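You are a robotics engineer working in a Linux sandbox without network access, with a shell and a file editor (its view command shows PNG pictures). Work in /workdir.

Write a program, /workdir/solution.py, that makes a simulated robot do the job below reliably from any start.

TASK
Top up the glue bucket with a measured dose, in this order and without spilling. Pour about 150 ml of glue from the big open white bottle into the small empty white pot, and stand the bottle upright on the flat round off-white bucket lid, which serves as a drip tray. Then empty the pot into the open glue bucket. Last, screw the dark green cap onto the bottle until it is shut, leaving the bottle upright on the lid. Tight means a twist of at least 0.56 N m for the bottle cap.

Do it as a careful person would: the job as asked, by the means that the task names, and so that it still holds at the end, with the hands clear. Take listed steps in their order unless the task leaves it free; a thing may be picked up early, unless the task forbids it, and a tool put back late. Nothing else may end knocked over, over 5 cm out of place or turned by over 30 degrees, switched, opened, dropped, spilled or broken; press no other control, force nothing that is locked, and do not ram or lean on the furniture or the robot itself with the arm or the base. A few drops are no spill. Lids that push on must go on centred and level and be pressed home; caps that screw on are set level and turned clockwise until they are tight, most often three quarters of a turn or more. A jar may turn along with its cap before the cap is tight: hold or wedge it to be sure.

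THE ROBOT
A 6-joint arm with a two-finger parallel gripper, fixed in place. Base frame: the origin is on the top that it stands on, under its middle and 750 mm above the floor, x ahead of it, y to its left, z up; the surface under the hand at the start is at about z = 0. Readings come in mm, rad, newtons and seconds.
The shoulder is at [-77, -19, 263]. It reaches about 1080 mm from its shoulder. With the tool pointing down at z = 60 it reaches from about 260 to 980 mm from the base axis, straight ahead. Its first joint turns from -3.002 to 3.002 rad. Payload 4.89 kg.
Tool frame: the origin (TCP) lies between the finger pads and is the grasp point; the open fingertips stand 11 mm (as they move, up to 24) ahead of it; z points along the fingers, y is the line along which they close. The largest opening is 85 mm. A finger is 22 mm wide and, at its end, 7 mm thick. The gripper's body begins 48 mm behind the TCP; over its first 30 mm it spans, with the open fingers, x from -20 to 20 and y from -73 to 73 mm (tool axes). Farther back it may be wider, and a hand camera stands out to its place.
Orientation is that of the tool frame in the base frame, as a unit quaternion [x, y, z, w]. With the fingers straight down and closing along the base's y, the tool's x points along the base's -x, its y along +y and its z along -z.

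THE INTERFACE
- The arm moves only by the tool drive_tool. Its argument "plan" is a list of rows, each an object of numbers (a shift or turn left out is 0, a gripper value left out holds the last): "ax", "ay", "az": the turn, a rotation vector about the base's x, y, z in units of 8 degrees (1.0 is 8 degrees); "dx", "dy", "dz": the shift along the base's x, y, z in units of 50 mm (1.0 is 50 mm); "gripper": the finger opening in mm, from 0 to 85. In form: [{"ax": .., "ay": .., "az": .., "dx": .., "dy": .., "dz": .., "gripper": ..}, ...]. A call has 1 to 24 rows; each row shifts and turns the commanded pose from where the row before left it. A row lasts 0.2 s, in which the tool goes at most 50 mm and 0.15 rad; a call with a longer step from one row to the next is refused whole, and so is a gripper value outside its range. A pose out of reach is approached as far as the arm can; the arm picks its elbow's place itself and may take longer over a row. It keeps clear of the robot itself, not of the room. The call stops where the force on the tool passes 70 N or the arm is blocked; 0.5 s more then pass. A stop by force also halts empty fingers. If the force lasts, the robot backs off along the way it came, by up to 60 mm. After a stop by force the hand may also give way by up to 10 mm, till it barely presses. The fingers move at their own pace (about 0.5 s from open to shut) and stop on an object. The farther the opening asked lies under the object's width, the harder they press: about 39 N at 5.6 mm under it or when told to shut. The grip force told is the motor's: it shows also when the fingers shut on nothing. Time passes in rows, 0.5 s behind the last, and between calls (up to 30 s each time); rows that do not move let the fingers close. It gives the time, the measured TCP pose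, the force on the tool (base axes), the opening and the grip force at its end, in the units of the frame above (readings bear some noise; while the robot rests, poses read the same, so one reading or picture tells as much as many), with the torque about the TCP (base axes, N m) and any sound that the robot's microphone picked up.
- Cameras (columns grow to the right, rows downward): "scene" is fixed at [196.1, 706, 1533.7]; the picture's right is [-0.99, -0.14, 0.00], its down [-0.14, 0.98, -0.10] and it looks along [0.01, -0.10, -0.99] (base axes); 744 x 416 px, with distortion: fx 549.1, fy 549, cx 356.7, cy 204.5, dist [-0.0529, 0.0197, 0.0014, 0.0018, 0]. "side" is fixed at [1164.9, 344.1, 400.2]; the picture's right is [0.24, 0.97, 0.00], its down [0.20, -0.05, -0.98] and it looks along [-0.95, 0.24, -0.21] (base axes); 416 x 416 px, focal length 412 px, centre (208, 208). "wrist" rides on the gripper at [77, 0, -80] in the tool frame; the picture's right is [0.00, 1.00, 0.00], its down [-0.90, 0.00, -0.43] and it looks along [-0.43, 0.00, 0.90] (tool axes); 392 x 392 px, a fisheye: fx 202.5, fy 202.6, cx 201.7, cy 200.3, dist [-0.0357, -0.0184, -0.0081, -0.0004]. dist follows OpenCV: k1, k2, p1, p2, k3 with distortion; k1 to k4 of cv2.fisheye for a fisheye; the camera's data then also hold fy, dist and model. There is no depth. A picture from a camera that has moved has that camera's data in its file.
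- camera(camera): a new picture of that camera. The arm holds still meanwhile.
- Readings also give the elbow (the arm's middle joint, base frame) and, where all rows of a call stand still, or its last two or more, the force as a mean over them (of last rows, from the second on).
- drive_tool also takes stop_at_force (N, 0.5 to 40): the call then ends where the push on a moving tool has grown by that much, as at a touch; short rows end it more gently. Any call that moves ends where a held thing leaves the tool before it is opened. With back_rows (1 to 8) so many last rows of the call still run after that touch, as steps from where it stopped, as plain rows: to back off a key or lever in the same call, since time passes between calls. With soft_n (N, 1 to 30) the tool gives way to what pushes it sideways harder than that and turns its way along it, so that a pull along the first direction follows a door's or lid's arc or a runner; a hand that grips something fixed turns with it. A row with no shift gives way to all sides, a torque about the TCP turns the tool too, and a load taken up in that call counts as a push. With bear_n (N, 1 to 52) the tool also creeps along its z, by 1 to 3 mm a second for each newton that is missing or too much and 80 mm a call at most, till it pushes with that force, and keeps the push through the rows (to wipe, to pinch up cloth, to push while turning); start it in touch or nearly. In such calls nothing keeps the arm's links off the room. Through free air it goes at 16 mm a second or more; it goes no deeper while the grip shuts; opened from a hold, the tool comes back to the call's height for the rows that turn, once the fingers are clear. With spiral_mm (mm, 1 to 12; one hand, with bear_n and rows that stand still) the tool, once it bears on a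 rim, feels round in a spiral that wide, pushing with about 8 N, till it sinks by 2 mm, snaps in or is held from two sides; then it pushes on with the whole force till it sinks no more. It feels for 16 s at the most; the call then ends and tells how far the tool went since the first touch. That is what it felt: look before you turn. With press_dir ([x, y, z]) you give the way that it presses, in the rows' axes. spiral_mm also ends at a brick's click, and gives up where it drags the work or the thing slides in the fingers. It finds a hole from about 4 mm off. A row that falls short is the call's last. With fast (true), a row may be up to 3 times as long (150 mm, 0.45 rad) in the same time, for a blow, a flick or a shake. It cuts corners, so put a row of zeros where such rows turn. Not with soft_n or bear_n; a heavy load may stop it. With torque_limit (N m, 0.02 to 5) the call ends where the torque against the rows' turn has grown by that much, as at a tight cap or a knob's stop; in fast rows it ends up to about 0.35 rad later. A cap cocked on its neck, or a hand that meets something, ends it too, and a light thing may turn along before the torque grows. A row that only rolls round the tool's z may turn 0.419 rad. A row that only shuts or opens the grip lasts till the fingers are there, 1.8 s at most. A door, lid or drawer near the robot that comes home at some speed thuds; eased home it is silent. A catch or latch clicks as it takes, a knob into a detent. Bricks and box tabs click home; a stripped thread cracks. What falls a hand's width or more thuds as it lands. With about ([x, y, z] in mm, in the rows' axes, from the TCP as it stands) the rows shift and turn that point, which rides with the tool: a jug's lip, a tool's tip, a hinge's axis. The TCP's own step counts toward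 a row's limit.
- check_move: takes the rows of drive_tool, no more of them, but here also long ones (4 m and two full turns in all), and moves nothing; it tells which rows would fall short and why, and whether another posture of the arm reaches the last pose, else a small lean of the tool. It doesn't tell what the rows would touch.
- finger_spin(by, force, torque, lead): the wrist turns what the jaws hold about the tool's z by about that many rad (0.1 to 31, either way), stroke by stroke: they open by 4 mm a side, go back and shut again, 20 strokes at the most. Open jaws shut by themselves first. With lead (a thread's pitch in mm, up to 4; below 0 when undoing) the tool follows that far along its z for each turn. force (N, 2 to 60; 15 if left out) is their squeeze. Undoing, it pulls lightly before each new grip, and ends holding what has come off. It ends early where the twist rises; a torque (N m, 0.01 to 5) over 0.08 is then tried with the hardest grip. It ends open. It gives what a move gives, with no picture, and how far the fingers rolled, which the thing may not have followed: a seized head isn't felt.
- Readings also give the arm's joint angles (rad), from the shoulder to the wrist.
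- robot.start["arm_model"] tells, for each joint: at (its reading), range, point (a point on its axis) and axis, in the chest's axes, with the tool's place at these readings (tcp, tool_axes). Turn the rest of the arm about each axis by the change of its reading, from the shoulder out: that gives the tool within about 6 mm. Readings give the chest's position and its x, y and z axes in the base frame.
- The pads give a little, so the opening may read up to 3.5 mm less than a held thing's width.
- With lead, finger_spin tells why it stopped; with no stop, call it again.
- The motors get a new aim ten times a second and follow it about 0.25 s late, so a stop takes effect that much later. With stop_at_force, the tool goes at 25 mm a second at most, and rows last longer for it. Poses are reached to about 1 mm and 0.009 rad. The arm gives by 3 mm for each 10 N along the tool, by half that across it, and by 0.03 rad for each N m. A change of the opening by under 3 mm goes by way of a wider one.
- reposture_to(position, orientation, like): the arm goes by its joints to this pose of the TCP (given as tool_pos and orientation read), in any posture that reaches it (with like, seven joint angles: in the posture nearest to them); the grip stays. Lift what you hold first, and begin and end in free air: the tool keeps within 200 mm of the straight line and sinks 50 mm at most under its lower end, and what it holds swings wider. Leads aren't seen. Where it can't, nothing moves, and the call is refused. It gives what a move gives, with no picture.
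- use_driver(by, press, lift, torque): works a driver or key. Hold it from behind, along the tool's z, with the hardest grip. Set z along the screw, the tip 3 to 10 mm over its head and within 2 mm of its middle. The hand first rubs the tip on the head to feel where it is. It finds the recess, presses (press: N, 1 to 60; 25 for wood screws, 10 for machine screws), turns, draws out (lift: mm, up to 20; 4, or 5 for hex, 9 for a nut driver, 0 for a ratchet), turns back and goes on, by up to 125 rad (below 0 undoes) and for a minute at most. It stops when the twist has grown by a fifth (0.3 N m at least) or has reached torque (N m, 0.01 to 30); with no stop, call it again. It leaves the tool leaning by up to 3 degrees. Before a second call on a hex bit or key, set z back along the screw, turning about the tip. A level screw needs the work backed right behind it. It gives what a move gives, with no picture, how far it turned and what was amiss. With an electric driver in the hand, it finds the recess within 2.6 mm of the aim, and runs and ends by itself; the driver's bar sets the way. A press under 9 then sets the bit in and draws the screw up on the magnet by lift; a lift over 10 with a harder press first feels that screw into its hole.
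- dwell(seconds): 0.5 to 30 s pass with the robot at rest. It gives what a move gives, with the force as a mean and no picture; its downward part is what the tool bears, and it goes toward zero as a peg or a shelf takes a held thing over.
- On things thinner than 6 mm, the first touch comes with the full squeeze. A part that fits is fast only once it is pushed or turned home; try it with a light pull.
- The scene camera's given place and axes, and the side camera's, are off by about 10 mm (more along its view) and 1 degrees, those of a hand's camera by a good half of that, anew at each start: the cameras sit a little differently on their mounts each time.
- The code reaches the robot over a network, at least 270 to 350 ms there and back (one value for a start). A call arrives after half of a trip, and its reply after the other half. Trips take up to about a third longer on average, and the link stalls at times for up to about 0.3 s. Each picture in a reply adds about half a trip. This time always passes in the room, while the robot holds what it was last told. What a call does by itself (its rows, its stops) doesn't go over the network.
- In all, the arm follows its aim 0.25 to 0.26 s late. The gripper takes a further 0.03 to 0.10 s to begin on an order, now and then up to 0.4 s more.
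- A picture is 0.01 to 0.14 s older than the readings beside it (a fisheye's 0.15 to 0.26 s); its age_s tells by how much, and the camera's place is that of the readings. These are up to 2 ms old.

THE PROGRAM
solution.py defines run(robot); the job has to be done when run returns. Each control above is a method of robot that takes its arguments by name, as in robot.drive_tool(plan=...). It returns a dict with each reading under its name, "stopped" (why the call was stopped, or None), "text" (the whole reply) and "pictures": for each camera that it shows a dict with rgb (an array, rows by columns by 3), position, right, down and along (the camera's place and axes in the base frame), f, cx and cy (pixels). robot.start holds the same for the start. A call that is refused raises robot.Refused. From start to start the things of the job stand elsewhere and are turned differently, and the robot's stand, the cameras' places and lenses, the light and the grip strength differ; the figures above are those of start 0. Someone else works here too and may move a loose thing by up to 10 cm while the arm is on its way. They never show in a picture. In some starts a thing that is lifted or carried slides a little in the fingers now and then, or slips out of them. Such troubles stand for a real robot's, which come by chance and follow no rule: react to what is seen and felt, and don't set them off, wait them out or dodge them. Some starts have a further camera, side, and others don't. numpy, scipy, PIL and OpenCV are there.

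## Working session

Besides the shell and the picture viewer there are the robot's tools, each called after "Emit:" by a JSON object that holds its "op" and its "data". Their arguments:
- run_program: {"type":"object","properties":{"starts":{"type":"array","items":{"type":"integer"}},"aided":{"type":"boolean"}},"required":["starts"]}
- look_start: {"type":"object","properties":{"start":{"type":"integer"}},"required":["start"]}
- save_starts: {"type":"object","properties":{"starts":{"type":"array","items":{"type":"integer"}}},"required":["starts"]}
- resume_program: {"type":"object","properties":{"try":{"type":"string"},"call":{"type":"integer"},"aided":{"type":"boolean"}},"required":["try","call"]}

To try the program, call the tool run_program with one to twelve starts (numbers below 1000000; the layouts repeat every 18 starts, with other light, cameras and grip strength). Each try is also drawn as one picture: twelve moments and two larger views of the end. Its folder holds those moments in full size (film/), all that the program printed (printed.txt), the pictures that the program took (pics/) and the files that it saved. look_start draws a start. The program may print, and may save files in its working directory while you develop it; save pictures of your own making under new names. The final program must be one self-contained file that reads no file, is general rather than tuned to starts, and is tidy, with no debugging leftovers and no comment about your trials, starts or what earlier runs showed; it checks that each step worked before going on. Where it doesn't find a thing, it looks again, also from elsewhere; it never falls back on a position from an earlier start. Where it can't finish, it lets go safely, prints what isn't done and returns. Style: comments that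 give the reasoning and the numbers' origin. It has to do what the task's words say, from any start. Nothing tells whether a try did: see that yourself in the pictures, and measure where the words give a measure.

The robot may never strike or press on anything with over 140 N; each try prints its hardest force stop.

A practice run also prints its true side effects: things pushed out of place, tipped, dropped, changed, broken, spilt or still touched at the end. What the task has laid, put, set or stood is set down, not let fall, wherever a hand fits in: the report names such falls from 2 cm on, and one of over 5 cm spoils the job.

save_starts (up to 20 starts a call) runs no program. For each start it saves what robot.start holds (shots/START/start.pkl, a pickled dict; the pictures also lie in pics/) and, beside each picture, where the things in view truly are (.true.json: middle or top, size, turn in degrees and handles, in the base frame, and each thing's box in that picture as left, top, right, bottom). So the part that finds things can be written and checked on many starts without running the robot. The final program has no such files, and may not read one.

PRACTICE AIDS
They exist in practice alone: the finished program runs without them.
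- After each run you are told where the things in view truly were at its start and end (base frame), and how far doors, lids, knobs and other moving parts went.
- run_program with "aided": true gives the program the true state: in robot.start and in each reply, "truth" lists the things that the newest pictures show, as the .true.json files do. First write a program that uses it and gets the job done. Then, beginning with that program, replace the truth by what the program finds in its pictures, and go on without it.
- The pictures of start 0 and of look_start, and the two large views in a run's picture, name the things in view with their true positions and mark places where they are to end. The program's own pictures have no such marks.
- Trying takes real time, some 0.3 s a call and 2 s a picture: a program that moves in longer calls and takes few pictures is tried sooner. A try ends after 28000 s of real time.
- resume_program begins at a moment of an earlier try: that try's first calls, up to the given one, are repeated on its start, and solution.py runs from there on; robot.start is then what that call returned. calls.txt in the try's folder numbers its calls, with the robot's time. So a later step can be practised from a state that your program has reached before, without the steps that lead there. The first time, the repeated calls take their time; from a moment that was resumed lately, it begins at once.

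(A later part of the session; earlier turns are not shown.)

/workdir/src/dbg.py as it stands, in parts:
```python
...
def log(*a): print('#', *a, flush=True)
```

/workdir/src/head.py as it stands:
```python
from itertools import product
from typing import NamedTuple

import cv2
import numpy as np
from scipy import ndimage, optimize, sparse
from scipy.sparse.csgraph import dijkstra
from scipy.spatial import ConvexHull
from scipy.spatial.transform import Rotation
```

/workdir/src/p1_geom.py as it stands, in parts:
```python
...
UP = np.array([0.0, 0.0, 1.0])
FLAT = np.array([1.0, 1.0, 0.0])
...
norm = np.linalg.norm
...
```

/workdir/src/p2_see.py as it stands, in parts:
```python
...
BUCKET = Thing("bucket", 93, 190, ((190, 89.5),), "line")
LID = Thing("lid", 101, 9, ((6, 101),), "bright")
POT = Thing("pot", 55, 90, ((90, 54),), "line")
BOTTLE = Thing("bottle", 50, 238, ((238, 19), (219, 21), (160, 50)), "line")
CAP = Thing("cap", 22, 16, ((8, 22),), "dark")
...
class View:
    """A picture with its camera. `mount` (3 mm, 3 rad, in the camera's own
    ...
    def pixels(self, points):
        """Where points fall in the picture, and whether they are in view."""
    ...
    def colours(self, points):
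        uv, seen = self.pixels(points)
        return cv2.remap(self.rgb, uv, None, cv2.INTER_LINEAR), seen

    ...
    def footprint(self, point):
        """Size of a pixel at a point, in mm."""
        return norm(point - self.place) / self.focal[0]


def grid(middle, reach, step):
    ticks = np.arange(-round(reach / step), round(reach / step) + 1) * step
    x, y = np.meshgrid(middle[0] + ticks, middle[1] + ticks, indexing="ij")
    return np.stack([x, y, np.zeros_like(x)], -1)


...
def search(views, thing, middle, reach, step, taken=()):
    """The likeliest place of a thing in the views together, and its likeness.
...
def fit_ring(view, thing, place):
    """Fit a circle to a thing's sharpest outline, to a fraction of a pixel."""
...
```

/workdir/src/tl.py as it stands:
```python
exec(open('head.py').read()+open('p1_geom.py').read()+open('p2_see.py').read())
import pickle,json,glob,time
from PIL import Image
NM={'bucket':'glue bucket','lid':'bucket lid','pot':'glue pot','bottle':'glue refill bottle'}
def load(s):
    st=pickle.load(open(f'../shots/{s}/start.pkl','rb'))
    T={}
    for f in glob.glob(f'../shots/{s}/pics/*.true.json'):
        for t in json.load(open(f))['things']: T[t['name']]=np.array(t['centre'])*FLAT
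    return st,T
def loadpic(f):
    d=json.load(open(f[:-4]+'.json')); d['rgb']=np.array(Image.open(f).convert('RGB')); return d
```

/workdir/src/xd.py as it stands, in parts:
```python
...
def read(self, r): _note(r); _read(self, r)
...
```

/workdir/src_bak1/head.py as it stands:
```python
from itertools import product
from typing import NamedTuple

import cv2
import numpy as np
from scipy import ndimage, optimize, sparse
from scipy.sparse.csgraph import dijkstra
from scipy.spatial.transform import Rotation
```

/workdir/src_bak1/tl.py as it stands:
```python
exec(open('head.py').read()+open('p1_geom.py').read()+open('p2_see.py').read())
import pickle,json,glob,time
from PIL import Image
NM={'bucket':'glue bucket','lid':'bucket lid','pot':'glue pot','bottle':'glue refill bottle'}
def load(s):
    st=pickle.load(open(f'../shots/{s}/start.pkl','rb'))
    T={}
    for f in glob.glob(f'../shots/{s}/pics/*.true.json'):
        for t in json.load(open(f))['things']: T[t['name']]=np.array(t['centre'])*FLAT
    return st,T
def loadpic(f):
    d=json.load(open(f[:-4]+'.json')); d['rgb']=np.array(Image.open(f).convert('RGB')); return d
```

```bash
cd /workdir/src; ls ../runs/036_start2; cat > t16.py <<'E'
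exec(open('tl.py').read())
np.set_printoptions(precision=1,suppress=True,linewidth=200)
pic=loadpic('../runs/036_start2/pics/213_wrist.png'); c=np.array((279.5,618.5,9.))
v=View(pic); print(v.place, pic['age_s'] if 'age_s' in pic else None)
taken=[(LID,np.array([280.3,618.7,0])),(BUCKET,np.array([268.5,321,0])),(POT,np.array([66,520,0.])),(CAP,np.array([-55,790,0.]))]
for d in ((0,0,0),(9,4,0),(9,4,5),(9,4,-5),(9,4,-10),(9,4,10)):
    v=View(pic); v.place=v.place+d
    p,s=search([v],BOTTLE,c,130,2.5,taken); print(d,p-c,s,fit_ring(v,BOTTLE,p))
E
python t16.py; grep -n "stackable" -A3 ../runs/036_start2/*.py | head; sed -n 205,216p ../runs/036_start2/calls.txt | cut -c1-200
```

```text
calls.txt
film
film.png
pics
printed.txt
solution.py
[240.5 631.3 383.7] 0.188
(0, 0, 0) [-10.   -2.5   0. ] 0.5414594 Fit(place=array([270.4, 614.6,   9. ]), radius=np.float64(18.41908670783728), share=np.float64(0.9777777777777777))
(9, 4, 0) [-2.5  2.5  0. ] 0.5491833 Fit(place=array([276.6, 622.2,   9. ]), radius=np.float64(18.348024759024803), share=np.float64(0.4))
(9, 4, 5) [0.  2.5 0. ] 0.5476437 Fit(place=array([280.5, 618. ,   9. ]), radius=np.float64(19.081984445449727), share=np.float64(0.9666666666666667))
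(9, 4, -5) [-2.5  2.5  0. ] 0.53771406 Fit(place=array([278.3, 619.2,   9. ]), radius=np.float64(17.74691342350516), share=np.float64(0.9777777777777777))
(9, 4, -10) [-5.   2.5  0. ] 0.5297909 Fit(place=array([274.8, 620.9,   9. ]), radius=np.float64(19.26739290613141), share=np.float64(0.6888888888888889))
(9, 4, 10) [2.5 0.  0. ] 0.57355654 Fit(place=array([281.6, 617.4,   9. ]), radius=np.float64(19.763781665634326), share=np.float64(0.9777777777777777))
274:        stackable = LID in (thing, other) and BUCKET not in (thing, other)
275:        if not stackable and abs(place[2] - middle[2]) <= LID.height:
276-            score[level_gap(places, place) < other.radius + thing.radius - 15] = 0
277-    best = np.unravel_index(score.argmax(), score.shape)
278-    return places[best], score[best]
205 386.6 s drive_tool
206 388.5 s drive_tool
207 393.1 s drive_tool
208 394.1 s drive_tool
209 394.4 s camera
210 394.9 s camera
211 395.4 s camera
212 400.4 s drive_tool
213 403.6 s drive_tool
214 404.6 s drive_tool
215 405.8 s drive_tool
216 407.6 s drive_tool
```

```bash
cd /workdir; ls runs/040_start2/pics | head -5; ls runs | tr '\n' ' '; echo; for d in runs/*; do n=$(ls $d/pics 2>/dev/null | grep -c wrist.png); echo -n "$(basename $d):$n "; done; echo; python - <<'E'
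import json,glob
for s in range(18):
    T={}
    for f in glob.glob(f'/workdir/shots/{s}/pics/*.true.json'):
        for t in json.load(open(f))['things']: T[t['name']]=t['centre']
    print(s,{k[-10:]:v[:2] for k,v in T.items() if any(w in k for w in ('cap','lid','pot','bottle','glue bucket'))})
E
```

```text
000_scene.json
000_scene.png
000_side.json
000_side.png
000_wrist.json
002_start16 003_start16 004_start16 005_start16 006_start16 007_start16 008_start16 009_start2 010_start2 011_start2 012_start2 013_start2 014_start2 015_start2 016_start2 017_start2 018_start2 019_start2 020_start2 021_start0 022_start0 023_start0 024_start0 025_start0 026_start1 026_start3 026_start4 026_start5 026_start6 026_start7 027_start14 027_start7 028_start0 028_start1 028_start10 028_start12 028_start13 028_start14 028_start16 028_start2 028_start4 028_start5 028_start7 028_start9 029_start1 029_start14 029_start16 029_start2 029_start5 029_start7 030_start0 030_start16 031_start16 032_start16 033_start16 034_start16 035_start0 035_start1 035_start5 035_start7 036_start2 036_start5 037_start2 037_start20 038_start2 038_start20 039_start20 039_start38 040_start2 040_start20 
002_start16:6 003_start16:5 004_start16:0 005_start16:4 006_start16:0 007_start16:2 008_start16:4 009_start2:1 010_start2:5 011_start2:0 012_start2:5 013_start2:3 014_start2:3 015_start2:4 016_start2:10 017_start2:5 018_start2:15 019_start2:22 020_start2:22 021_start0:7 022_start0:9 023_start0:17 024_start0:29 025_start0:7 026_start1:9 026_start3:9 026_start4:9 026_start5:9 026_start6:9 026_start7:9 027_start14:1 027_start7:1 028_start0:9 028_start1:9 028_start10:9 028_start12:9 028_start13:9 028_start14:9 028_start16:9 028_start2:9 028_start4:9 028_start5:9 028_start7:9 028_start9:9 029_start1:7 029_start14:5 029_start16:7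 029_start2:7 029_start5:7 029_start7:5 030_start0:32 030_start16:40 031_start16:1 032_start16:1 033_start16:16 034_start16:16 035_start0:27 035_start1:27 035_start5:27 035_start7:29 036_start2:66 036_start5:61 037_start2:2 037_start20:2 038_start2:90 038_start20:90 039_start20:64 039_start38:50 040_start2:57 040_start20:55 
0 {'ill bottle': [284.0, 853.0], 'glue pot': [618.0, 678.0], 'bucket lid': [288.0, 659.0], 'lue bucket': [319.0, 323.0]}
1 {'ill bottle': [697.0, -521.0], 'glue pot': [342.0, -411.0], 'bucket lid': [495.0, -240.0], 'lue bucket': [713.0, -38.0]}
2 {'ill bottle': [137.0, 880.0], 'glue pot': [390.0, 830.0], 'bucket lid': [280.0, 620.0], 'lue bucket': [269.0, 323.0]}
3 {'ill bottle': [198.0, 786.0], 'glue pot': [441.0, 861.0], 'bucket lid': [280.0, 620.0], 'lue bucket': [269.0, 323.0]}
4 {'ill bottle': [223.0, 821.0], 'glue pot': [485.0, 673.0], 'bucket lid': [280.0, 620.0], 'lue bucket': [269.0, 323.0]}
5 {'ill bottle': [35.0, 656.0], 'glue pot': [544.0, 859.0], 'bucket lid': [215.0, 853.0], 'lue bucket': [269.0, 323.0]}
6 {'ill bottle': [118.0, 893.0], 'glue pot': [454.0, 875.0], 'bucket lid': [280.0, 620.0], 'lue bucket': [269.0, 323.0]}
7 {'ill bottle': [103.0, 824.0], 'glue pot': [553.0, 797.0], 'bucket lid': [291.0, 562.0], 'lue bucket': [269.0, 273.0]}
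8 {'ill bottle': [207.0, 856.0], 'glue pot': [478.0, 667.0], 'bucket lid': [280.0, 620.0], 'lue bucket': [269.0, 323.0]}
9 {'ill bottle': [277.0, 831.0], 'glue pot': [550.0, 737.0], 'bucket lid': [280.0, 620.0], 'lue bucket': [269.0, 323.0]}
10 {'ill bottle': [161.0, 820.0], 'glue pot': [540.0, 861.0], 'bucket lid': [330.0, 620.0], 'lue bucket': [319.0, 323.0]}
11 {'ill bottle': [141.0, 842.0], 'glue pot': [550.0, 692.0], 'bucket lid': [280.0, 620.0], 'lue bucket': [269.0, 323.0]}
12 {'ill bottle': [285.0, 874.0], 'glue pot': [696.0, 762.0], 'bucket lid': [330.0, 620.0], 'lue bucket': [319.0, 323.0]}
13 {'ill bottle': [209.0, 824.0], 'glue pot': [604.0, 793.0], 'bucket lid': [398.0, 642.0], 'lue bucket': [269.0, 323.0]}
14 {'ill bottle': [37.0, 650.0], 'glue pot': [593.0, 655.0], 'bucket lid': [238.0, 732.0], 'lue bucket': [269.0, 273.0]}
15 {'ill bottle': [72.0, 680.0], 'glue pot': [473.0, 742.0], 'bucket lid': [280.0, 620.0], 'lue bucket': [269.0, 323.0]}
16 {'ill bottle': [707.0, 140.0], 'glue pot': [559.0, -57.0], 'bucket lid': [520.0, 180.0], 'lue bucket': [531.0, 477.0]}
17 {'ill bottle': [158.0, 854.0], 'glue pot': [507.0, 867.0], 'bucket lid': [251.0, 619.0], 'lue bucket': [269.0, 323.0]}
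```

```bash
cd /workdir/src; cat > t17.py <<'E'
exec(open('tl.py').read())
import re,sys
np.set_printoptions(precision=1,suppress=True,linewidth=200)
W=View.whiteness
def mk(k):
    def wh(self,points):
        rgb,seen=self.colours(points); l=np.log(rgb+15)
        return l[...,0]-k*(l[...,1]-l[...,0]),seen
    return wh
def multi(v,t,p):
    f=fit_ring(v,t,p)
    if f.share>0.8: return f
    u=3*max(v.footprint(p+t.rings[0][0]*UP),0.015*t.radius)
    return max([f]+[fit_ring(v,t,p+o*FLAT) for o in grid((0,0),2*u,u).reshape(-1,3) if 0<norm(o)<2.3*u],key=lambda f:f.share)
items=[]
for run in ('035_start0','035_start1','035_start5','035_start7','036_start5','036_start2','030_start0','030_start16'):
    txt=open(f'../runs/{run}/printed.txt').read()
    m=re.search(r"'le cap', \[([-\d.]+), ([-\d.]+), 8.0",txt) or re.search(r"spot cap.*T\[([-\d.]+), ([-\d.]+), 8.0",txt)
    if not m: print('no',run); continue
    c=np.array([float(m[1]),float(m[2]),0])
    for f in sorted(glob.glob(f'../runs/{run}/pics/*_wrist.png')):
        v=View(loadpic(f))
        if norm(v.place-c)<330 and v.pixels(c)[1] and not (run=='036_start2' and f[-13:-10]>'180'): items.append((run,f,v,c))
for run,f,v,c in items[:40]:
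    out=[]
    for k in (None,1.5,3):
        View.whiteness=W if k is None else mk(k)
        p,s=search([v],CAP,c,60,2.5); fit=multi(v,CAP,p)
        out.append('%s s%.2f sh%.2f r%.1f'%((fit.place-c)[:2],s,fit.share,fit.radius))
    print(run[4:],f[-13:-10],'d%.0f'%norm(v.place-c),' | '.join(out))
E
python t17.py
```

```text
no 035_start7
no 030_start0
no 030_start16
start0 053 d226 [ 1.6 -5. ] s0.75 sh1.00 r21.5 | [ 1.5 -4.9] s0.91 sh1.00 r21.3 | [ 1.5 -4.9] s0.93 sh0.97 r21.2
start0 055 d226 [ 1.5 -4.9] s0.75 sh0.99 r21.5 | [ 1.5 -4.8] s0.91 sh0.96 r21.3 | [ 1.5 -4.8] s0.94 sh0.93 r21.2
start0 058 d175 [ 2.2 -4.5] s0.73 sh0.90 r21.5 | [ 2.3 -4.4] s0.88 sh0.89 r21.2 | [ 2.3 -4.4] s0.93 sh0.87 r21.2
start0 073 d130 [-10.2  55.9] s0.34 sh0.22 r22.5 | [-12.6  57.6] s0.35 sh0.20 r19.9 | [-17.5  53.2] s0.35 sh0.21 r22.4
start1 053 d225 [ 0.9 -2.2] s0.75 sh0.96 r21.0 | [ 0.9 -2.3] s0.91 sh0.97 r20.8 | [ 0.8 -2.2] s0.94 sh0.98 r20.7
start1 055 d225 [ 0.9 -2.2] s0.76 sh0.97 r21.0 | [ 0.9 -2.3] s0.91 sh0.97 r20.8 | [ 0.9 -2.2] s0.93 sh0.97 r20.7
start1 058 d176 [ 0.8 -2.9] s0.77 sh0.81 r20.7 | [ 0.9 -2.9] s0.89 sh0.84 r20.5 | [ 0.9 -3. ] s0.93 sh0.83 r20.5
start1 073 d128 [-4.  -2.3] s0.39 sh0.51 r22.3 | [-3.9 -2.9] s0.72 sh0.51 r21.9 | [-3.4 -2.5] s0.81 sh0.53 r21.5
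start5 054 d225 [1.6 1.2] s0.83 sh1.00 r21.0 | [1.6 1.2] s0.91 sh1.00 r21.0 | [1.6 1.2] s0.94 sh0.99 r20.9
start5 056 d226 [1.7 1.1] s0.84 sh1.00 r21.0 | [1.7 1.2] s0.92 sh1.00 r20.9 | [1.7 1.2] s0.94 sh0.99 r20.9
start5 059 d176 [1.7 1.3] s0.81 sh0.82 r20.8 | [1.7 1.3] s0.89 sh0.86 r20.7 | [1.7 1.3] s0.93 sh0.83 r20.7
start5 074 d131 [10.2 19.7] s0.36 sh0.30 r21.3 | [ 9.9 19.1] s0.35 sh0.29 r20.9 | [ 13.3 -14.5] s0.35 sh0.33 r20.9
start5 145 d226 [ 0.4 -1.3] s0.73 sh0.77 r21.2 | [ 0.4 -1.1] s0.81 sh0.79 r21.2 | [ 0.5 -1.2] s0.85 sh0.82 r21.1
start5 147 d227 [ 0.3 -1.3] s0.73 sh0.78 r21.2 | [ 0.3 -1.2] s0.81 sh0.80 r21.1 | [ 0.4 -1.2] s0.85 sh0.82 r21.0
start5 150 d301 [ 0.3 -0.9] s0.83 sh0.87 r21.4 | [ 0.4 -0.9] s0.91 sh0.90 r21.3 | [ 0.4 -0.9] s0.93 sh1.00 r21.2
start5 151 d301 [ 0.4 -0.9] s0.83 sh0.86 r21.4 | [ 0.4 -1. ] s0.91 sh0.90 r21.3 | [ 0.4 -1. ] s0.93 sh0.93 r21.2
start5 154 d224 [ 0.3 -1.3] s0.74 sh0.81 r21.3 | [ 0.3 -1.2] s0.81 sh0.81 r21.2 | [ 0.3 -1.2] s0.85 sh0.81 r21.1
start5 156 d224 [ 0.2 -1.4] s0.74 sh0.82 r21.2 | [ 0.3 -1.4] s0.81 sh0.82 r21.1 | [ 0.3 -1.4] s0.86 sh0.82 r21.0
start5 159 d176 [ 0.1 -1.2] s0.71 sh0.69 r21.0 | [-0.2 -0.9] s0.78 sh0.67 r21.2 | [-0.1 -1. ] s0.82 sh0.66 r21.0
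start5 162 d298 [ 0.2 -0.7] s0.83 sh0.89 r21.5 | [ 0.3 -0.8] s0.91 sh0.92 r21.4 | [ 0.3 -0.8] s0.93 sh0.99 r21.3
start5 163 d298 [ 0.1 -0.9] s0.83 sh0.88 r21.4 | [ 0.2 -1. ] s0.91 sh0.96 r21.4 | [ 0.2 -1. ] s0.93 sh1.00 r21.2
start5 166 d225 [ 0.1 -1.4] s0.75 sh0.77 r21.1 | [ 0.2 -1.4] s0.81 sh0.82 r21.1 | [ 0.2 -1.3] s0.87 sh0.81 r20.9
start5 168 d225 [ 0.1 -1.5] s0.75 sh0.82 r21.1 | [ 0.1 -1.4] s0.81 sh0.82 r21.1 | [ 0.2 -1.4] s0.86 sh0.88 r21.0
start5 171 d175 [ 0.3 -1.5] s0.70 sh0.74 r21.0 | [ 0.3 -1.5] s0.77 sh0.68 r20.9 | [ 0.3 -1.4] s0.81 sh0.67 r21.0
start5 174 d298 [ 0.4 -0.9] s0.84 sh0.86 r21.3 | [ 0.4 -0.9] s0.91 sh0.88 r21.2 | [ 0.4 -1. ] s0.93 sh0.94 r21.2
start5 175 d298 [ 0.4 -0.9] s0.84 sh0.87 r21.3 | [ 0.4 -1. ] s0.91 sh0.89 r21.2 | [ 0.4 -1. ] s0.94 sh0.90 r21.1
start5 178 d227 [ 0.4 -1.3] s0.74 sh0.74 r21.3 | [ 0.5 -1.2] s0.82 sh0.77 r21.2 | [ 0.4 -1.2] s0.86 sh0.79 r21.1
start5 180 d227 [ 0.4 -1.5] s0.74 sh0.76 r21.2 | [ 0.4 -1.4] s0.82 sh0.79 r21.2 | [ 0.4 -1.3] s0.86 sh0.78 r21.1
start5 183 d176 [-0.  -1.3] s0.70 sh0.71 r21.1 | [ 0.  -1.4] s0.77 sh0.69 r21.0 | [ 0.  -1.4] s0.81 sh0.67 r20.9
start5 186 d299 [ 0.4 -0.9] s0.84 sh0.88 r21.4 | [ 0.4 -1. ] s0.91 sh0.93 r21.4 | [ 0.5 -1. ] s0.93 sh0.98 r21.3
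start5 187 d299 [ 0.5 -0.9] s0.84 sh0.89 r21.4 | [ 0.5 -1. ] s0.91 sh0.96 r21.4 | [ 0.5 -0.9] s0.93 sh0.97 r21.2
start5 190 d225 [ 0.4 -1.4] s0.74 sh0.80 r21.1 | [ 0.4 -1.3] s0.82 sh0.80 r21.0 | [ 0.4 -1.2] s0.86 sh0.77 r21.0
start5 192 d225 [ 0.3 -1.5] s0.74 sh0.80 r21.1 | [ 0.4 -1.4] s0.82 sh0.81 r21.0 | [ 0.4 -1.3] s0.86 sh0.78 r20.9
start5 195 d175 [ 0.3 -1.3] s0.70 sh0.71 r21.0 | [ 0.2 -1.3] s0.77 sh0.67 r20.9 | [ 0.2 -1.1] s0.80 sh0.63 r20.9
start5 198 d300 [ 0.3 -0.7] s0.84 sh0.83 r21.5 | [ 0.3 -0.7] s0.91 sh0.90 r21.4 | [ 0.4 -0.7] s0.93 sh0.90 r21.3
start5 199 d300 [ 0.3 -1. ] s0.84 sh0.92 r21.5 | [ 0.4 -1. ] s0.91 sh0.97 r21.4 | [ 0.4 -1. ] s0.93 sh1.00 r21.3
start5 202 d222 [ 0.1 -1.1] s0.75 sh0.86 r21.2 | [ 0.2 -1.1] s0.82 sh0.86 r21.1 | [ 0.2 -0.9] s0.87 sh0.86 r21.0
start5 204 d223 [ 0.1 -1.3] s0.75 sh0.83 r21.2 | [ 0.2 -1.3] s0.82 sh0.83 r21.1 | [ 0.2 -1.2] s0.87 sh0.82 r21.0
start5 207 d176 [ 0.2 -1.4] s0.70 sh0.67 r21.0 | [ 0.2 -1.2] s0.77 sh0.66 r21.2 | [ 0.2 -1.3] s0.81 sh0.66 r21.0
start5 210 d297 [ 0.5 -0.9] s0.84 sh0.88 r21.4 | [ 0.5 -1. ] s0.91 sh0.94 r21.3 | [ 0.6 -1. ] s0.93 sh1.00 r21.2
```

```bash
cd /workdir; sed -n 40,118p runs/036_start2/printed.txt | grep -v "spot \(lid\|cap\|bucket\)" | cut -c1-170; cat src/x5.py | head -30
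```

```text
# 72 go<settle<approach 3  p [139.8 830.8 259.7] F [-0.1  0.2 -0.1] T [ 0.01 -0.01  0.  ] w 84.7 q6 2.91 
# 73 go<settle<approach 1  p [141.2 831.2 260.6] F [-0.8 -0.4 -0.2] T [ 0.03 -0.01  0.04] w 84.7 q6 2.91 
#      spot bottle fish [137.1 883.6   0. ] d [0.4 4.8] sh 0.38 r 19.0 no T[137.0, 880.0, 119.0] y99.0 t0
# 75 go<approach<take 2  p [146.5 782.6 287.9] F [0.3 1.4 0.1] T [-0.01  0.02  0.01] w 84.7 q6 2.88 
Looking for the bottle from elsewhere.
# 79 travel_to<travel<seek 16  p [162.8 782.  437.1] F [-0.2  0.  -1.4] T [ 0.01  0.   -0.02] w 84.7 q6 1.35 
#      spot bottle fish [137.4 879.3   0. ] d [0.7 0.5] sh 0.99 r 18.6 ok T[137.0, 880.0, 119.0] y99.0 t0
Trouble while trying to pour 150 ml into the pot: the bottle isn't where it was.
#    truth {'bottle': 'T[137.0, 880.0, 119.0] y99.0 t0', 'pot': 'T[63.0, 532.0, 48.0] y35.0 t4', 'lid': 'T[280.0, 620.0, 5.0] y-180.0 t0', 'bucket': 'T[269.0, 323.0, 95.0
#    truth {'bottle': 'T[137.0, 880.0, 119.0] y99.0 t0', 'pot': 'T[63.0, 532.0, 48.0] y35.0 t4', 'lid': 'T[280.0, 620.0, 5.0] y-180.0 t0', 'bucket': 'T[269.0, 323.0, 95.0
# 85 travel_to<travel<approach 16  p [146.  782.3 288.8] F [ 0.5 -0.2 -0.1] T [-0.03  0.01  0.  ] w 84.7 q6 2.88 
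#      spot pot scene [ 60.3 533.    0. ] d [-0.6  0.8] sh 0.72 r 53.6 ok T[63.0, 532.0, 48.0] y35.0 t4
#      spot bottle fish [136.8 878.9   0. ] d [-0.6 -0.4] sh 1.00 r 18.4 ok T[137.0, 880.0, 119.0] y99.0 t0
# 88 go<settle<approach 3  p [140.9 830.7 260.9] F [-0.7  0.  -0.1] T [-0.03  0.02 -0.01] w 84.7 q6 2.90 
# 89 go<settle<approach 1  p [140.8 831.8 259.6] F [0.1 0.  0.1] T [ 0.03  0.02 -0.04] w 84.7 q6 2.91 
# 90 go<approach<take 2  p [145.4 784.2 286.8] F [-0.8 -0.4  0. ] T [0.   0.03 0.01] w 84.7 q6 2.89 
Looking for the bottle from elsewhere.
# 95 travel_to<travel<seek 16  p [163.2 780.3 438.7] F [-0.5  0.1 -0.2] T [ 0.02 -0.02  0.01] w 84.7 q6 1.35 
#      spot bottle fish [137.1 879.5   0. ] d [0.2 0.6] sh 1.00 r 18.6 ok T[137.0, 880.0, 119.0] y99.0 t0
Trouble while trying to pour 150 ml into the pot: the bottle isn't where it was.
#    truth {'bottle': 'T[137.0, 880.0, 119.0] y99.0 t0', 'pot': 'T[63.0, 532.0, 48.0] y35.0 t4', 'lid': 'T[280.0, 620.0, 5.0] y-180.0 t0', 'bucket': 'T[269.0, 323.0, 95.0
#    truth {'bottle': 'T[137.0, 880.0, 119.0] y99.0 t0', 'pot': 'T[63.0, 532.0, 48.0] y35.0 t4', 'lid': 'T[280.0, 620.0, 5.0] y-180.0 t0', 'bucket': 'T[269.0, 323.0, 95.0
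# 100 travel_to<travel<approach 16  p [143.2 784.5 287.6] F [ 0.  -0.5 -0.2] T [ 0.06 -0.01 -0.03] w 84.7 q6 2.89 
#      spot pot scene [ 60.3 532.9   0. ] d [-0.5  0.8] sh 0.63 r 53.5 no T[63.0, 532.0, 48.0] y35.0 t4
#      spot bottle fish [136.9 878.9   0. ] d [-0.2 -0.6] sh 1.00 r 18.3 ok T[137.0, 880.0, 119.0] y99.0 t0
# 104 go<settle<approach 3  p [139.  831.6 259.2] F [ 0.8 -0.3  0. ] T [-0.01 -0.02 -0.02] w 84.7 q6 2.91 
# 104 go<settle<approach 1  p [141.4 832.  260.2] F [0.  0.6 0.2] T [-0.03  0.02  0.01] w 84.7 q6 2.91 
#      spot bottle fish [137.  879.1   0. ] d [0.1 0.2] sh 1.00 r 18.4 ok T[137.0, 880.0, 119.0] y99.0 t0
# 106 go<settle<approach 1  p [141.4 832.  260.2] F [ 0.3 -1.   0.2] T [ 0.02 -0.01 -0.01] w 84.7 q6 2.91 
# 107 go<settle<approach 1  p [141.2 831.  259.4] F [ 0.  -0.3 -0.1] T [ 0.02 -0.03  0.03] w 84.7 q6 2.91 
# 110 touch<grasp<take 4 {'stop_at_force': 6} p [136.9 878.4 232. ] F [-0.8 -0.5  1.3] T [ 0.   -0.01  0.01] w 84.7 q6 2.92 
# 111 go<settle<grasp 1  p [137.  878.3 232. ] F [ 0.2 -0.1  0.2] T [-0.03 -0.01 -0.01] w 84.7 q6 2.92 
# 112 go<settle<grasp 1  p [137.2 879.2 232.5] F [-0.3 -0.5  0.6] T [-0.02  0.    0.01] w 84.7 q6 2.92 
# 114 grip<grasp<take 1  p [137.1 879.1 232.5] F [-0.   0.   0.3] T [-0.04  0.04  0.02] w 39.0 q6 2.92 
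# 120 carry<fill_pot 25  p [211.  473.2 260.5] F [  0.3   0.3 -10.9] T [0.01 0.01 0.03] w 36.3 q6 0.55 
#      spot pot fish [ 58.3 532.8   0. ] d [-2.5  0.6] sh 0.60 r 53.4 no T[63.0, 532.0, 48.0] y35.0 t4
#      spot pot scene [ 60.4 533.    0. ] d [-0.5  0.8] sh 1.00 r 53.6 ok T[63.0, 532.0, 48.0] y35.0 t4
# 125 carry<fill_pot 15  p [255.7 332.7 453.4] F [  0.3  -0.1 -10.3] T [0.03 0.   0.07] w 36.3 q6 0.58 
# 129 touch<fill_pot 6 {'stop_at_force': 6} p [256.5 332.6 373. ] F [ -0.1  -0.9 -11.1] T [-0.04 -0.02  0.02] w 36.3 q6 0.59 
# 130 go<settle<fill_pot 1  p [256.6 333.1 372.8] F [ -0.4  -0.3 -11.6] T [0.01 0.04 0.04] w 36.3 q6 0.59 
# 131 go<settle<fill_pot 1  p [256.8 332.3 372.5] F [  0.    0.  -11.1] T [ 0.02 -0.04  0.01] w 36.3 q6 0.59 
# 148 rest 16 [  0.04   0.02 -11.42] [ 0.    0.03 -0.01] 36.3
#      spot pot fish [ 58.6 534.    0. ] d [-2.2  1.8] sh 0.77 r 52.8 ok T[63.0, 532.0, 48.0] y35.0 t4
# TIP peak 89.37 brink 84.90 poured 0.0
# 150 go<tip_bottle<tip_bottle 3  p [242.  346.4 372.5] F [  0.2   0.  -10.8] T [-0.06 -0.08  0.02] w 36.3 q6 0.64 
# 153 tip_bottle<tip_bottle<dose 12  p [141.9 447.7 356.7] F [ 3.6 -4.4 -6.7] T [-0.16 -0.02  0.08] w 36.3 q6 1.75 
# 159 tip_bottle<tip_bottle<dose 24  p [ 89.1 502.4 278.8] F [ 1.1 -0.6 -2.5] T [-0.03  0.12  0.03] w 36.3 q6 2.19 
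# 164 tip_bottle<tip_bottle<dose 22  p [243.  346.9 373. ] F [  1.   -0.9 -10.6] T [ 0.   -0.01  0.01] w 36.3 q6 0.64 
# 165 go<dose<fill_pot 3  p [256.6 332.3 372.6] F [  0.7   0.4 -11.3] T [-0.01 -0.02 -0.04] w 36.3 q6 0.59 
# 167 rest 1 [ -0.11   0.06 -10.64] [-0.02  0.02 -0.03] 36.3
# 180 rest 12 [ -0.05   0.04 -10.44] [0.02 0.01 0.02] 36.3
#      spot pot fish [ 58.7 533.9   0. ] d [ 0.  -0.1] sh 0.80 r 53.0 ok T[63.0, 532.0, 48.0] y35.0 t4
# TIP peak 91.51 brink 86.14 poured 72.4
# 182 go<tip_bottle<tip_bottle 3  p [242.8 345.7 372.7] F [  0.1  -0.2 -10.5] T [0.03 0.03 0.01] w 36.3 q6 0.63 
# 185 tip_bottle<tip_bottle<dose 12  p [141.9 447.9 356.3] F [ 3.8 -4.2 -6.8] T [-0.11 -0.03  0.08] w 36.3 q6 1.75 
# 191 tip_bottle<tip_bottle<dose 24  p [ 87.2 505.  272.7] F [ 1.  -1.2 -1.9] T [0.02 0.15 0.04] w 36.3 q6 2.22 
# 196 tip_bottle<tip_bottle<dose 22  p [242.2 345.8 372.9] F [ 0.2  0.5 -9.2] T [-0.06 -0.1  -0.05] w 36.3 q6 0.65 
# 197 go<dose<fill_pot 3  p [256.  331.3 373.3] F [-0.6 -0.5 -8.3] T [ 0.03  0.   -0.04] w 36.3 q6 0.60 
# 199 rest 1 [ 0.19  0.03 -9.23] [0.   0.   0.03] 36.3
# 212 rest 12 [-0.02  0.   -9.18] [ 0.03 -0.01 -0.01] 36.3
Poured 165 ml.
# 216 back_out<stand_bottle 18  p [209.9 473.2 259.7] F [ 0.1  0.1 -9.5] T [ 0.   -0.08  0.04] w 36.3 q6 0.56 
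# 220 carry<stand_bottle 10  p [280.1 618.5 260. ] F [ 0.5 -0.4 -8.8] T [-0.04 -0.04 -0.01] w 36.3 q6 0.59 
# 222 touch<set_down<stand_bottle 12 {'stop_at_force': 4} p [280.4 618.9 259.8] F [ 1.7 -0.2 -8.3] T [-0.02 -0.05  0.  ] w 36.3 q6 0.60 STOP stopped in row 2: the force o
# 224 go<set_down<stand_bottle 1  p [280.9 618.7 259.8] F [-0.8 -0.4 -4.3] T [-0.05  0.01  0.  ] w 36.3 q6 0.59 
# 225 grip<release<set_down 1  p [281.1 618.9 260.2] F [ 0.   0.  -1.3] T [ 0.    0.02 -0.04] w 85.4 q6 0.59 
# 227 go<release<set_down 5  p [374.3 600.9 314.4] F [ 0.4 -0.5 -0.6] T [ 0.   -0.01 -0.04] w 85.4 q6 0.50 
#      spot bottle fish [279.4 618.3   9. ] d [-2.2 -0.9] sh 0.99 r 18.3 ok T[279.0, 619.0, 128.0] y-174.0 t0
def run(robot):
    job = Job(robot); arm, world = job.arm, job.world
    NM = {'bucket': BUCKET, 'lid': LID, 'pot': POT, 'bottle': BOTTLE, 'cap': CAP}
    def tr(n):
        r = robot.camera(camera='wrist'); x = [x for x in r['truth'] if x['name'].endswith(n)]
        if not x:
            r = robot.camera(camera='scene'); x = [x for x in r['truth'] if x['name'].endswith(n)]
        return (np.array(x[0]['centre']), x[0]['tilt'], r.get('time', k)) if x else (None, None, None)
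    def trav(pose, op=85):
        arm.aim = arm.pose; arm.follow(poses_of(joint_path([arm.q, solve([pose])[0]])), op)
    k = 0
    home = np.array([0., 760, 0])
    trav(Pose(home + 400 * UP, leaning(0.3)))
    c, t, _ = tr('cap'); k = 0
    for op in (0, 41.5, 0, 41.5, 0, 41.5, 41.5, 41.5):
        if c is None or c[2] < 0 or 20 < t < 160: print('lost', c, t); break
        foot = c * FLAT; pose = CAP_GRIP.pose(foot, 0.3)
        arm.go(Pose(arm.aim.p * FLAT + max(arm.aim.p[2], 100) * UP, arm.aim.R)); arm.follow(line(arm.aim, pose.shifted(60 * UP)), 70); arm.settle(pose); arm.grip(op)
        print('== grip', op, arm.width, 't', t)
        for j in range(10):
            k += 1
            goal = CAP_GRIP.pose(home + 19 * UP + (-1) ** k * np.array([10, 70., 0]), 0.3)
            s = arm.attempt(([arm.aim.shifted(19 * UP)] if j == 0 else []) + line(arm.aim.shifted(19 * UP * (j == 0)), goal, 20))
            c, t, tm = tr('cap')
            print(tm, None if c is None else (c - arm.pose.p) @ arm.pose.R, t, arm.width, s and s[:50])
            if s or c is None or norm(c - arm.pose.p) > 30: break
        else:
            arm.touch(arm.aim.shifted(-24 * UP), 4, 3)
        arm.grip(70); arm.go(arm.aim.shifted(80 * UP)); c, t, _ = tr('cap')
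```

```bash
cd /workdir; head -60 runs/038_start2/printed.txt | cut -c1-170;  head -40 runs/038_start20/printed.txt | cut -c1-170
```

```text
== grip 0 43.8 t 0
1 [ 0.19 -0.19 17.  ] 1 43.8 None
2 [-0.08 -0.36 16.1 ] 1 43.8 None
3 [-0.27 -0.52 16.  ] 1 43.8 None
4 [-0.68  0.09 16.39] 1 43.8 None
5 [-0.21 -0.67 16.4 ] 1 43.8 None
6 [ 0.   -0.25 16.2 ] 1 43.2 None
7 [-0.65 -0.7  16.5 ] 1 43.2 None
8 [-0.    0.29 16.  ] 1 43.2 None
9 [-0.08  0.34 16.6 ] 1 43.2 None
10 [ 0.27 -0.42 15.51] 1 43.2 None
== grip 41.5 43.0 t 0
11 [-0.39 -0.48 16.21] 1 43.0 None
12 [-0.83 -0.03 15.81] 0 43.0 None
13 [-1.08  0.36 15.12] 1 43.0 None
14 [-0.83  0.29 15.1 ] 0 43.0 None
15 [-0.3  -0.14 15.61] 1 43.0 None
16 [-0.84 -0.31 15.81] 0 43.0 None
17 [-0.34 -0.36 15.11] 1 43.0 None
18 [-0.77  0.09 15.4 ] 0 43.0 None
19 [-0.81  0.6  17.72] 1 42.7 None
20 [-0.66 -0.98 18.51] 0 42.7 None
== grip 0 42.8 t 0
21 [ 0.18 -0.72 14.59] 2 42.8 None
22 [-0.54 -0.34  8.9 ] 2 42.8 None
23 [ 0.55 -0.33  9.59] 2 42.8 None
24 [-0.42 -0.89  9.2 ] 2 42.8 None
25 [ 0.39 -0.48  8.99] 2 42.8 None
26 [-0.18  0.02  9.6 ] 2 42.8 None
27 [-0.63 -0.17  9.61] 2 42.8 None
28 [-0.93  0.01  8.8 ] 2 42.8 None
29 [-0.71 -0.16  5.91] 3 42.8 None
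30 [-0.16  0.25  5.  ] 3 42.8 None
== grip 41.5 42.8 t 0
31 [ 0.48  0.74 16.1 ] 0 42.8 None
32 [ 0.91  0.3  16.01] 1 42.8 None
33 [ 0.25  0.6  16.1 ] 0 42.8 None
34 [ 0.07 -0.18 20.1 ] 1 42.8 None
35 [ 0.62  0.21 20.3 ] 0 42.8 None
36 [-0.32  0.06 20.8 ] 1 42.8 None
37 [ 0.53  0.57 23.9 ] 0 43.1 None
38 [ 0.47 -0.26 24.1 ] 0 43.1 None
39 [ 0.65  0.35 23.7 ] 0 43.1 None
40 [ 0.57  0.47 24.31] 1 42.7 None
== grip 0 42.6 t 0
41 [ 0.13  0.01 15.5 ] 1 42.6 None
42 [ 0.49  0.02 16.1 ] 1 42.6 None
43 [ 0.61 -0.26 15.59] 1 42.6 None
44 [ 0.33 -0.13 15.6 ] 1 42.6 None
45 [ 0.81  0.17 11.79] 1 42.6 None
46 [ 0.27 -0.22 11.9 ] 1 42.6 None
47 [ 0.07 -0.22 11.6 ] 1 42.6 None
48 [ 0.05  0.37 11.5 ] 0 42.6 None
49 [-0.05 -0.77  6.8 ] 1 42.6 None
50 [-0.07 -0.21  8.  ] 1 42.6 None
== grip 41.5 42.7 t 0
51 [ 0.85 -0.33 15.99] 1 42.7 None
52 [ 0.74 -0.69 16.1 ] 1 42.7 None
53 [ 1.36 -0.27 21.79] 1 42.7 None
54 [ 0.94  0.21 22.6 ] 1 42.7 None
== grip 0 43.4 t 0
1 [ 0.08  0.26 16.4 ] 0 43.4 None
2 [ 0.32  0.44 16.3 ] 1 43.4 None
3 [ 0.35  0.36 24.6 ] 0 43.2 None
4 [ 1.96 -0.9  23.03] 1 43.2 None
5 [ 1.17 -0.5  23.8 ] 0 43.2 None
6 [ 0.56  0.24 23.51] 1 43.2 None
7 [ 0.91 -0.15 23.4 ] 0 43.2 None
8 [ 0.93  0.1  23.52] 1 43.2 None
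9 [ 1.17  0.04 24.3 ] 0 43.2 None
10 [ 0.17  0.13 24.2 ] 1 43.2 None
== grip 41.5 42.7 t 0
11 [-1.29 -0.3  16.13] 2 42.7 None
12 [-1.53 -0.49 16.41] 1 42.7 None
13 [-1.02  0.36 18.62] 1 42.7 None
14 [-1.9  -0.   18.51] 0 42.7 None
15 [-0.82  0.01 18.12] 1 42.7 None
16 [-0.91 -0.1  23.3 ] 0 42.7 None
17 [-1.07 -0.55 23.62] 1 42.7 None
18 [-1.   -0.63 24.2 ] 0 42.7 None
19 [-1.07 -0.7  23.42] 1 42.7 None
20 [-0.39 -0.09 23.6 ] 0 42.7 None
== grip 0 43.1 t 0
21 [-0.36  0.31 14.21] 1 43.1 None
22 [-0.21 -0.86 14.41] 1 43.1 None
23 [-0.29 -0.35 14.81] 1 43.1 None
24 [ 0.49  0.39 14.59] 1 43.1 None
25 [-0.13 -0.29 14.61] 1 43.1 None
26 [ 0.35 -0.17 14.5 ] 1 43.1 None
27 [ 0.47 -0.31 11.99] 2 43.1 None
28 [ 0.35  0.03 11.7 ] 1 43.1 None
29 [ 0.16  0.32 11.6 ] 2 43.1 None
30 [-0.17  0.39 12.  ] 1 43.1 None
== grip 41.5 42.7 t 0
31 [ 0.46 -0.46 21.  ] 1 43.3 None
32 [-0.04 -0.37 21.8 ] 1 43.3 None
33 [ 0.34 -0.12 20.8 ] 1 43.3 None
34 [-0.15  0.12 20.9 ] 1 43.3 None
35 [-0.32  0.03 21.4 ] 1 43.3 None
36 [-0.55 -0.42 21.9 ] 1 43.3 None
```

```bash
cd /workdir; cat src/x6.py | sed -n 8,40p | cut -c1-220; cut -c1-100 runs/039_start20/printed.txt | head -70; cut -c1-100 runs/039_start38/printed.txt | head -24
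```

```text
        return -rel[2]
    job.survey(); bucket = world.places[BUCKET]; toward = bearing(plan_pour(world) - bucket)
    tips = 0
    for _ in range(5):
      try:
        (foot, _), poses = job.take([(NECK_GRIP, (bottle_over(bucket, toward), toward))]); tr('grasp')
        low = max(next(k for k, pose in enumerate(poses) if NECK_GRIP.stance(pose)[0][2] > 60) - 1, 1)
        job.carry(poses[:1]); tr('lift'); job.carry(poses[1:low]); tr('low'); arm.rest(20); tr('rest'); job.carry(poses[low:]); tr('high')
        hanging = NECK_GRIP.pose(foot, toward); arm.go(hanging, 15); d = tr('hang')
        while d < 13 and tips < 7:
            tips += 1
            arm.go(bottle_tipped(bucket, toward, [0])[0], 7)
            arm.follow(bottle_tipped(bucket, toward, np.linspace(0, 45, 13)[1:])); tr(' 45')
            arm.follow(bottle_tipped(bucket, toward, np.linspace(45, 78, 10)[1:])); tr(' 78')
            arm.follow(bottle_tipped(bucket, toward, np.linspace(78, 45, 10)[1:])); tr(' 45')
            arm.follow(bottle_tipped(bucket, toward, np.linspace(45, 0, 13)[1:])); arm.go(hanging, 7); d = tr('hang')
        job.back_out(); tr('back'); job.set_down()
        if tips >= 7: break
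      except Trouble as t:
        print('Trouble', t); tr('trouble'); job.let_go()
grasp  [-0.1 -0.2  0.2] tilt 0 w 38.9 F [-0.2  0.   0.3]
lift   [-1.2  2.3 -1.7] tilt 1 w 37.8 F [ -0.3   0.1 -10.3]
Trouble stopped in row 6: the held thing left the tool; the commanded pose is now the measured one
trouble [ 84.2 -12.2 -32.9] tilt 0 w 0.0 F [-0.2 -0.3  0.3]
Trouble the bottle isn't where it was
trouble [126.5 -76.1 -55.8] tilt 0 w 85.4 F [ 0.1 -0.  -0.4]
grasp  [-0.1  0.8  0.8] tilt 0 w 38.8 F [-0.3 -0.2  0.3]
lift   [0.6 1.9 0.8] tilt 1 w 37.6 F [  0.7   0.  -12.3]
low    [-2.   0.3 -4. ] tilt 1 w 37.3 F [  0.4  -0.2 -12.6]
rest   [-2.  1. -4.] tilt 1 w 37.3 F [  0.   -0.1 -11.5]
high   [-2.8  0.6 -4.4] tilt 1 w 37.3 F [  0.2  -0.8 -11.2]
hang   [-2.3  1.5 -3.3] tilt 1 w 37.3 F [  0.2   0.1 -12.6]
 45    [ 2.   0.8 -4. ] tilt 43 w 36.8 F [ 3.7 -4.1 -6.2]
 78    [ 2.2  0.9 -4.8] tilt 76 w 36.8 F [ 0.1 -2.  -1.8]
 45    [ 1.5 -0.1 -5.5] tilt 43 w 36.2 F [ 3.3 -2.1 -5.1]
hang   [ -1.4   0.2 -10.8] tilt 0 w 36.2 F [ -0.5  -0.1 -11.5]
 45    [  1.4   0.  -10.7] tilt 43 w 36.2 F [ 3.2 -4.9 -6.8]
 78    [  1.2  -0.5 -11.3] tilt 76 w 36.2 F [ 2.3 -2.6 -1.7]
 45    [  2.2   0.7 -10.8] tilt 43 w 36.2 F [ 2.5 -2.7 -4.8]
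hang   [ -1.    0.5 -11.5] tilt 0 w 36.2 F [ -0.1   0.6 -11.3]
 45    [  2.7   0.1 -11.8] tilt 43 w 36.2 F [ 4.1 -4.6 -6.5]
 78    [  2.9  -0.5 -11.7] tilt 76 w 36.2 F [ 1.1 -1.7 -1.7]
 45    [  2.4   0.8 -11.9] tilt 43 w 36.2 F [ 4.  -3.2 -4.4]
hang   [ -2.2   0.5 -12.1] tilt 0 w 36.2 F [  0.5   0.4 -11.7]
 45    [  2.4  -0.1 -12. ] tilt 43 w 36.2 F [ 4.7 -4.2 -7.4]
 78    [  1.9   0.4 -11.7] tilt 76 w 36.2 F [ 0.9 -0.3 -1.3]
 45    [  2.7   0.4 -12.8] tilt 43 w 36.2 F [ 3.9 -3.7 -3.8]
hang   [ -0.9  -0.  -13.3] tilt 1 w 36.2 F [  0.    0.5 -10.6]
back   [  0.8  -0.7 -12.9] tilt 2 w 36.2 F [  0.6   0.2 -11.4]
grasp  [ 2.   0.5 -0.5] tilt 0 w 39.1 F [-0.2 -0.9  0.1]
lift   [ 1.5  0.9 -5.7] tilt 1 w 37.3 F [ -0.2   0.  -11.7]
low    [ 1.5  0.9 -5.7] tilt 1 w 37.3 F [ -0.2   0.  -11.7]
rest   [ 1.6  0.6 -5.4] tilt 0 w 37.3 F [  0.    0.  -11.5]
high   [-0.7  0.6 -7.2] tilt 1 w 36.9 F [ -0.3   0.  -10.8]
hang   [-1.1  0.3 -8.2] tilt 1 w 36.9 F [  0.4   0.2 -11.2]
 45    [ 3.9  0.4 -7.8] tilt 43 w 36.9 F [ 2.8 -5.1 -6.1]
 78    [ 4.4 -0.2 -7.8] tilt 76 w 36.9 F [-0.1  0.2  0.3]
 45    [ 3.6  0.2 -8.8] tilt 43 w 36.9 F [ 3.  -2.8 -5.8]
hang   [ 0.8  0.7 -8.5] tilt 0 w 36.9 F [ -0.1  -0.2 -11.9]
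 45    [ 4.2 -0.5 -9. ] tilt 43 w 36.9 F [ 4.2 -4.1 -4.9]
 78    [ 2.7 -0.1 -8.6] tilt 76 w 36.9 F [ 1.7 -2.1 -1.1]
 45    [ 3.1  0.6 -8.8] tilt 43 w 36.9 F [ 4.5 -3.6 -5.1]
hang   [ 0.8  0.5 -8.9] tilt 0 w 36.9 F [ -0.1  -0.6 -11.7]
 45    [ 3.4  0.2 -9.5] tilt 43 w 36.9 F [ 3.  -4.4 -6.7]
 78    [  4.6  -0.1 -10.2] tilt 76 w 36.9 F [ 1.8 -2.9 -0.8]
 45    [  3.2   0.  -10. ] tilt 43 w 36.9 F [ 4.4 -2.  -5.9]
hang   [  1.7   0.3 -10.5] tilt 0 w 36.9 F [  0.1  -1.  -11.9]
back   [  2.7  -1.1 -10.3] tilt 1 w 36.9 F [  0.5  -1.1 -12.1]
Looking for the bottle from elsewhere.
Trouble the bottle isn't where it was
trouble [292.3 -97.1 -15.8] tilt 0 w 85.2 F [-0.6  0.1  0.4]
grasp  [ 1.7 -0.3  0.1] tilt 0 w 38.8 F [ 1.2 -0.   0.1]
lift   [ 3.  -0.1 -0.8] tilt 1 w 38.8 F [ -0.5  -0.5 -11.4]
low    [-3.2  2.4 -3.2] tilt 2 w 37.5 F [ -0.2   0.1 -11.2]
rest   [-3.2  1.5 -2.6] tilt 2 w 37.5 F [  0.   -0.  -11.4]
high   [-2.1  2.1 -2.5] tilt 1 w 37.5 F [  0.1  -0.3 -11.2]
hang   [-1.4  1.4 -2.8] tilt 1 w 37.5 F [ -0.4  -0.7 -11.9]
 45    [ 1.8  1.1 -3.7] tilt 44 w 37.1 F [ 3.3 -4.6 -6.8]
 78    [ 2.7  0.1 -4.1] tilt 77 w 37.1 F [0.4 0.2 0.2]
 45    [ 0.8  1.  -4. ] tilt 44 w 37.1 F [ 3.9 -2.5 -4.9]
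hang   [-0.1  0.7 -4.1] tilt 1 w 37.1 F [ -0.8   0.2 -12.3]
 45    [ 2.7  0.8 -3.8] tilt 44 w 37.1 F [ 3.1 -5.4 -7.1]
 78    [ 3.2  0.7 -4.5] tilt 76 w 36.8 F [ 0.8 -0.4 -2.2]
 45    [ 2.   0.9 -4.6] tilt 43 w 36.8 F [ 4.  -4.6 -7. ]
hang   [-0.5  0.2 -4.3] tilt 0 w 36.8 F [ -0.3  -0.2 -11.4]
 45    [ 3.   0.3 -5.1] tilt 43 w 36.8 F [ 3.1 -4.9 -7.5]
 78    [ 2.9 -0.2 -5.4] tilt 76 w 36.5 F [-0.4 -1.5 -1.6]
 45    [ 1.3  0.3 -5.9] tilt 43 w 36.5 F [ 3.3 -2.7 -8.2]
hang   [-0.2 -1.  -5.7] tilt 0 w 36.5 F [ -0.4  -0.2 -10.7]
 45    [ 3.2 -0.5 -6.1] tilt 43 w 36.5 F [ 3.7 -5.1 -7.5]
 78    [ 3.3 -0.4 -5.8] tilt 76 w 36.5 F [-0.2 -0.5  0.7]
 45    [ 0.7 -0.5 -6.1] tilt 44 w 36.5 F [ 2.3 -2.4 -7.3]
```

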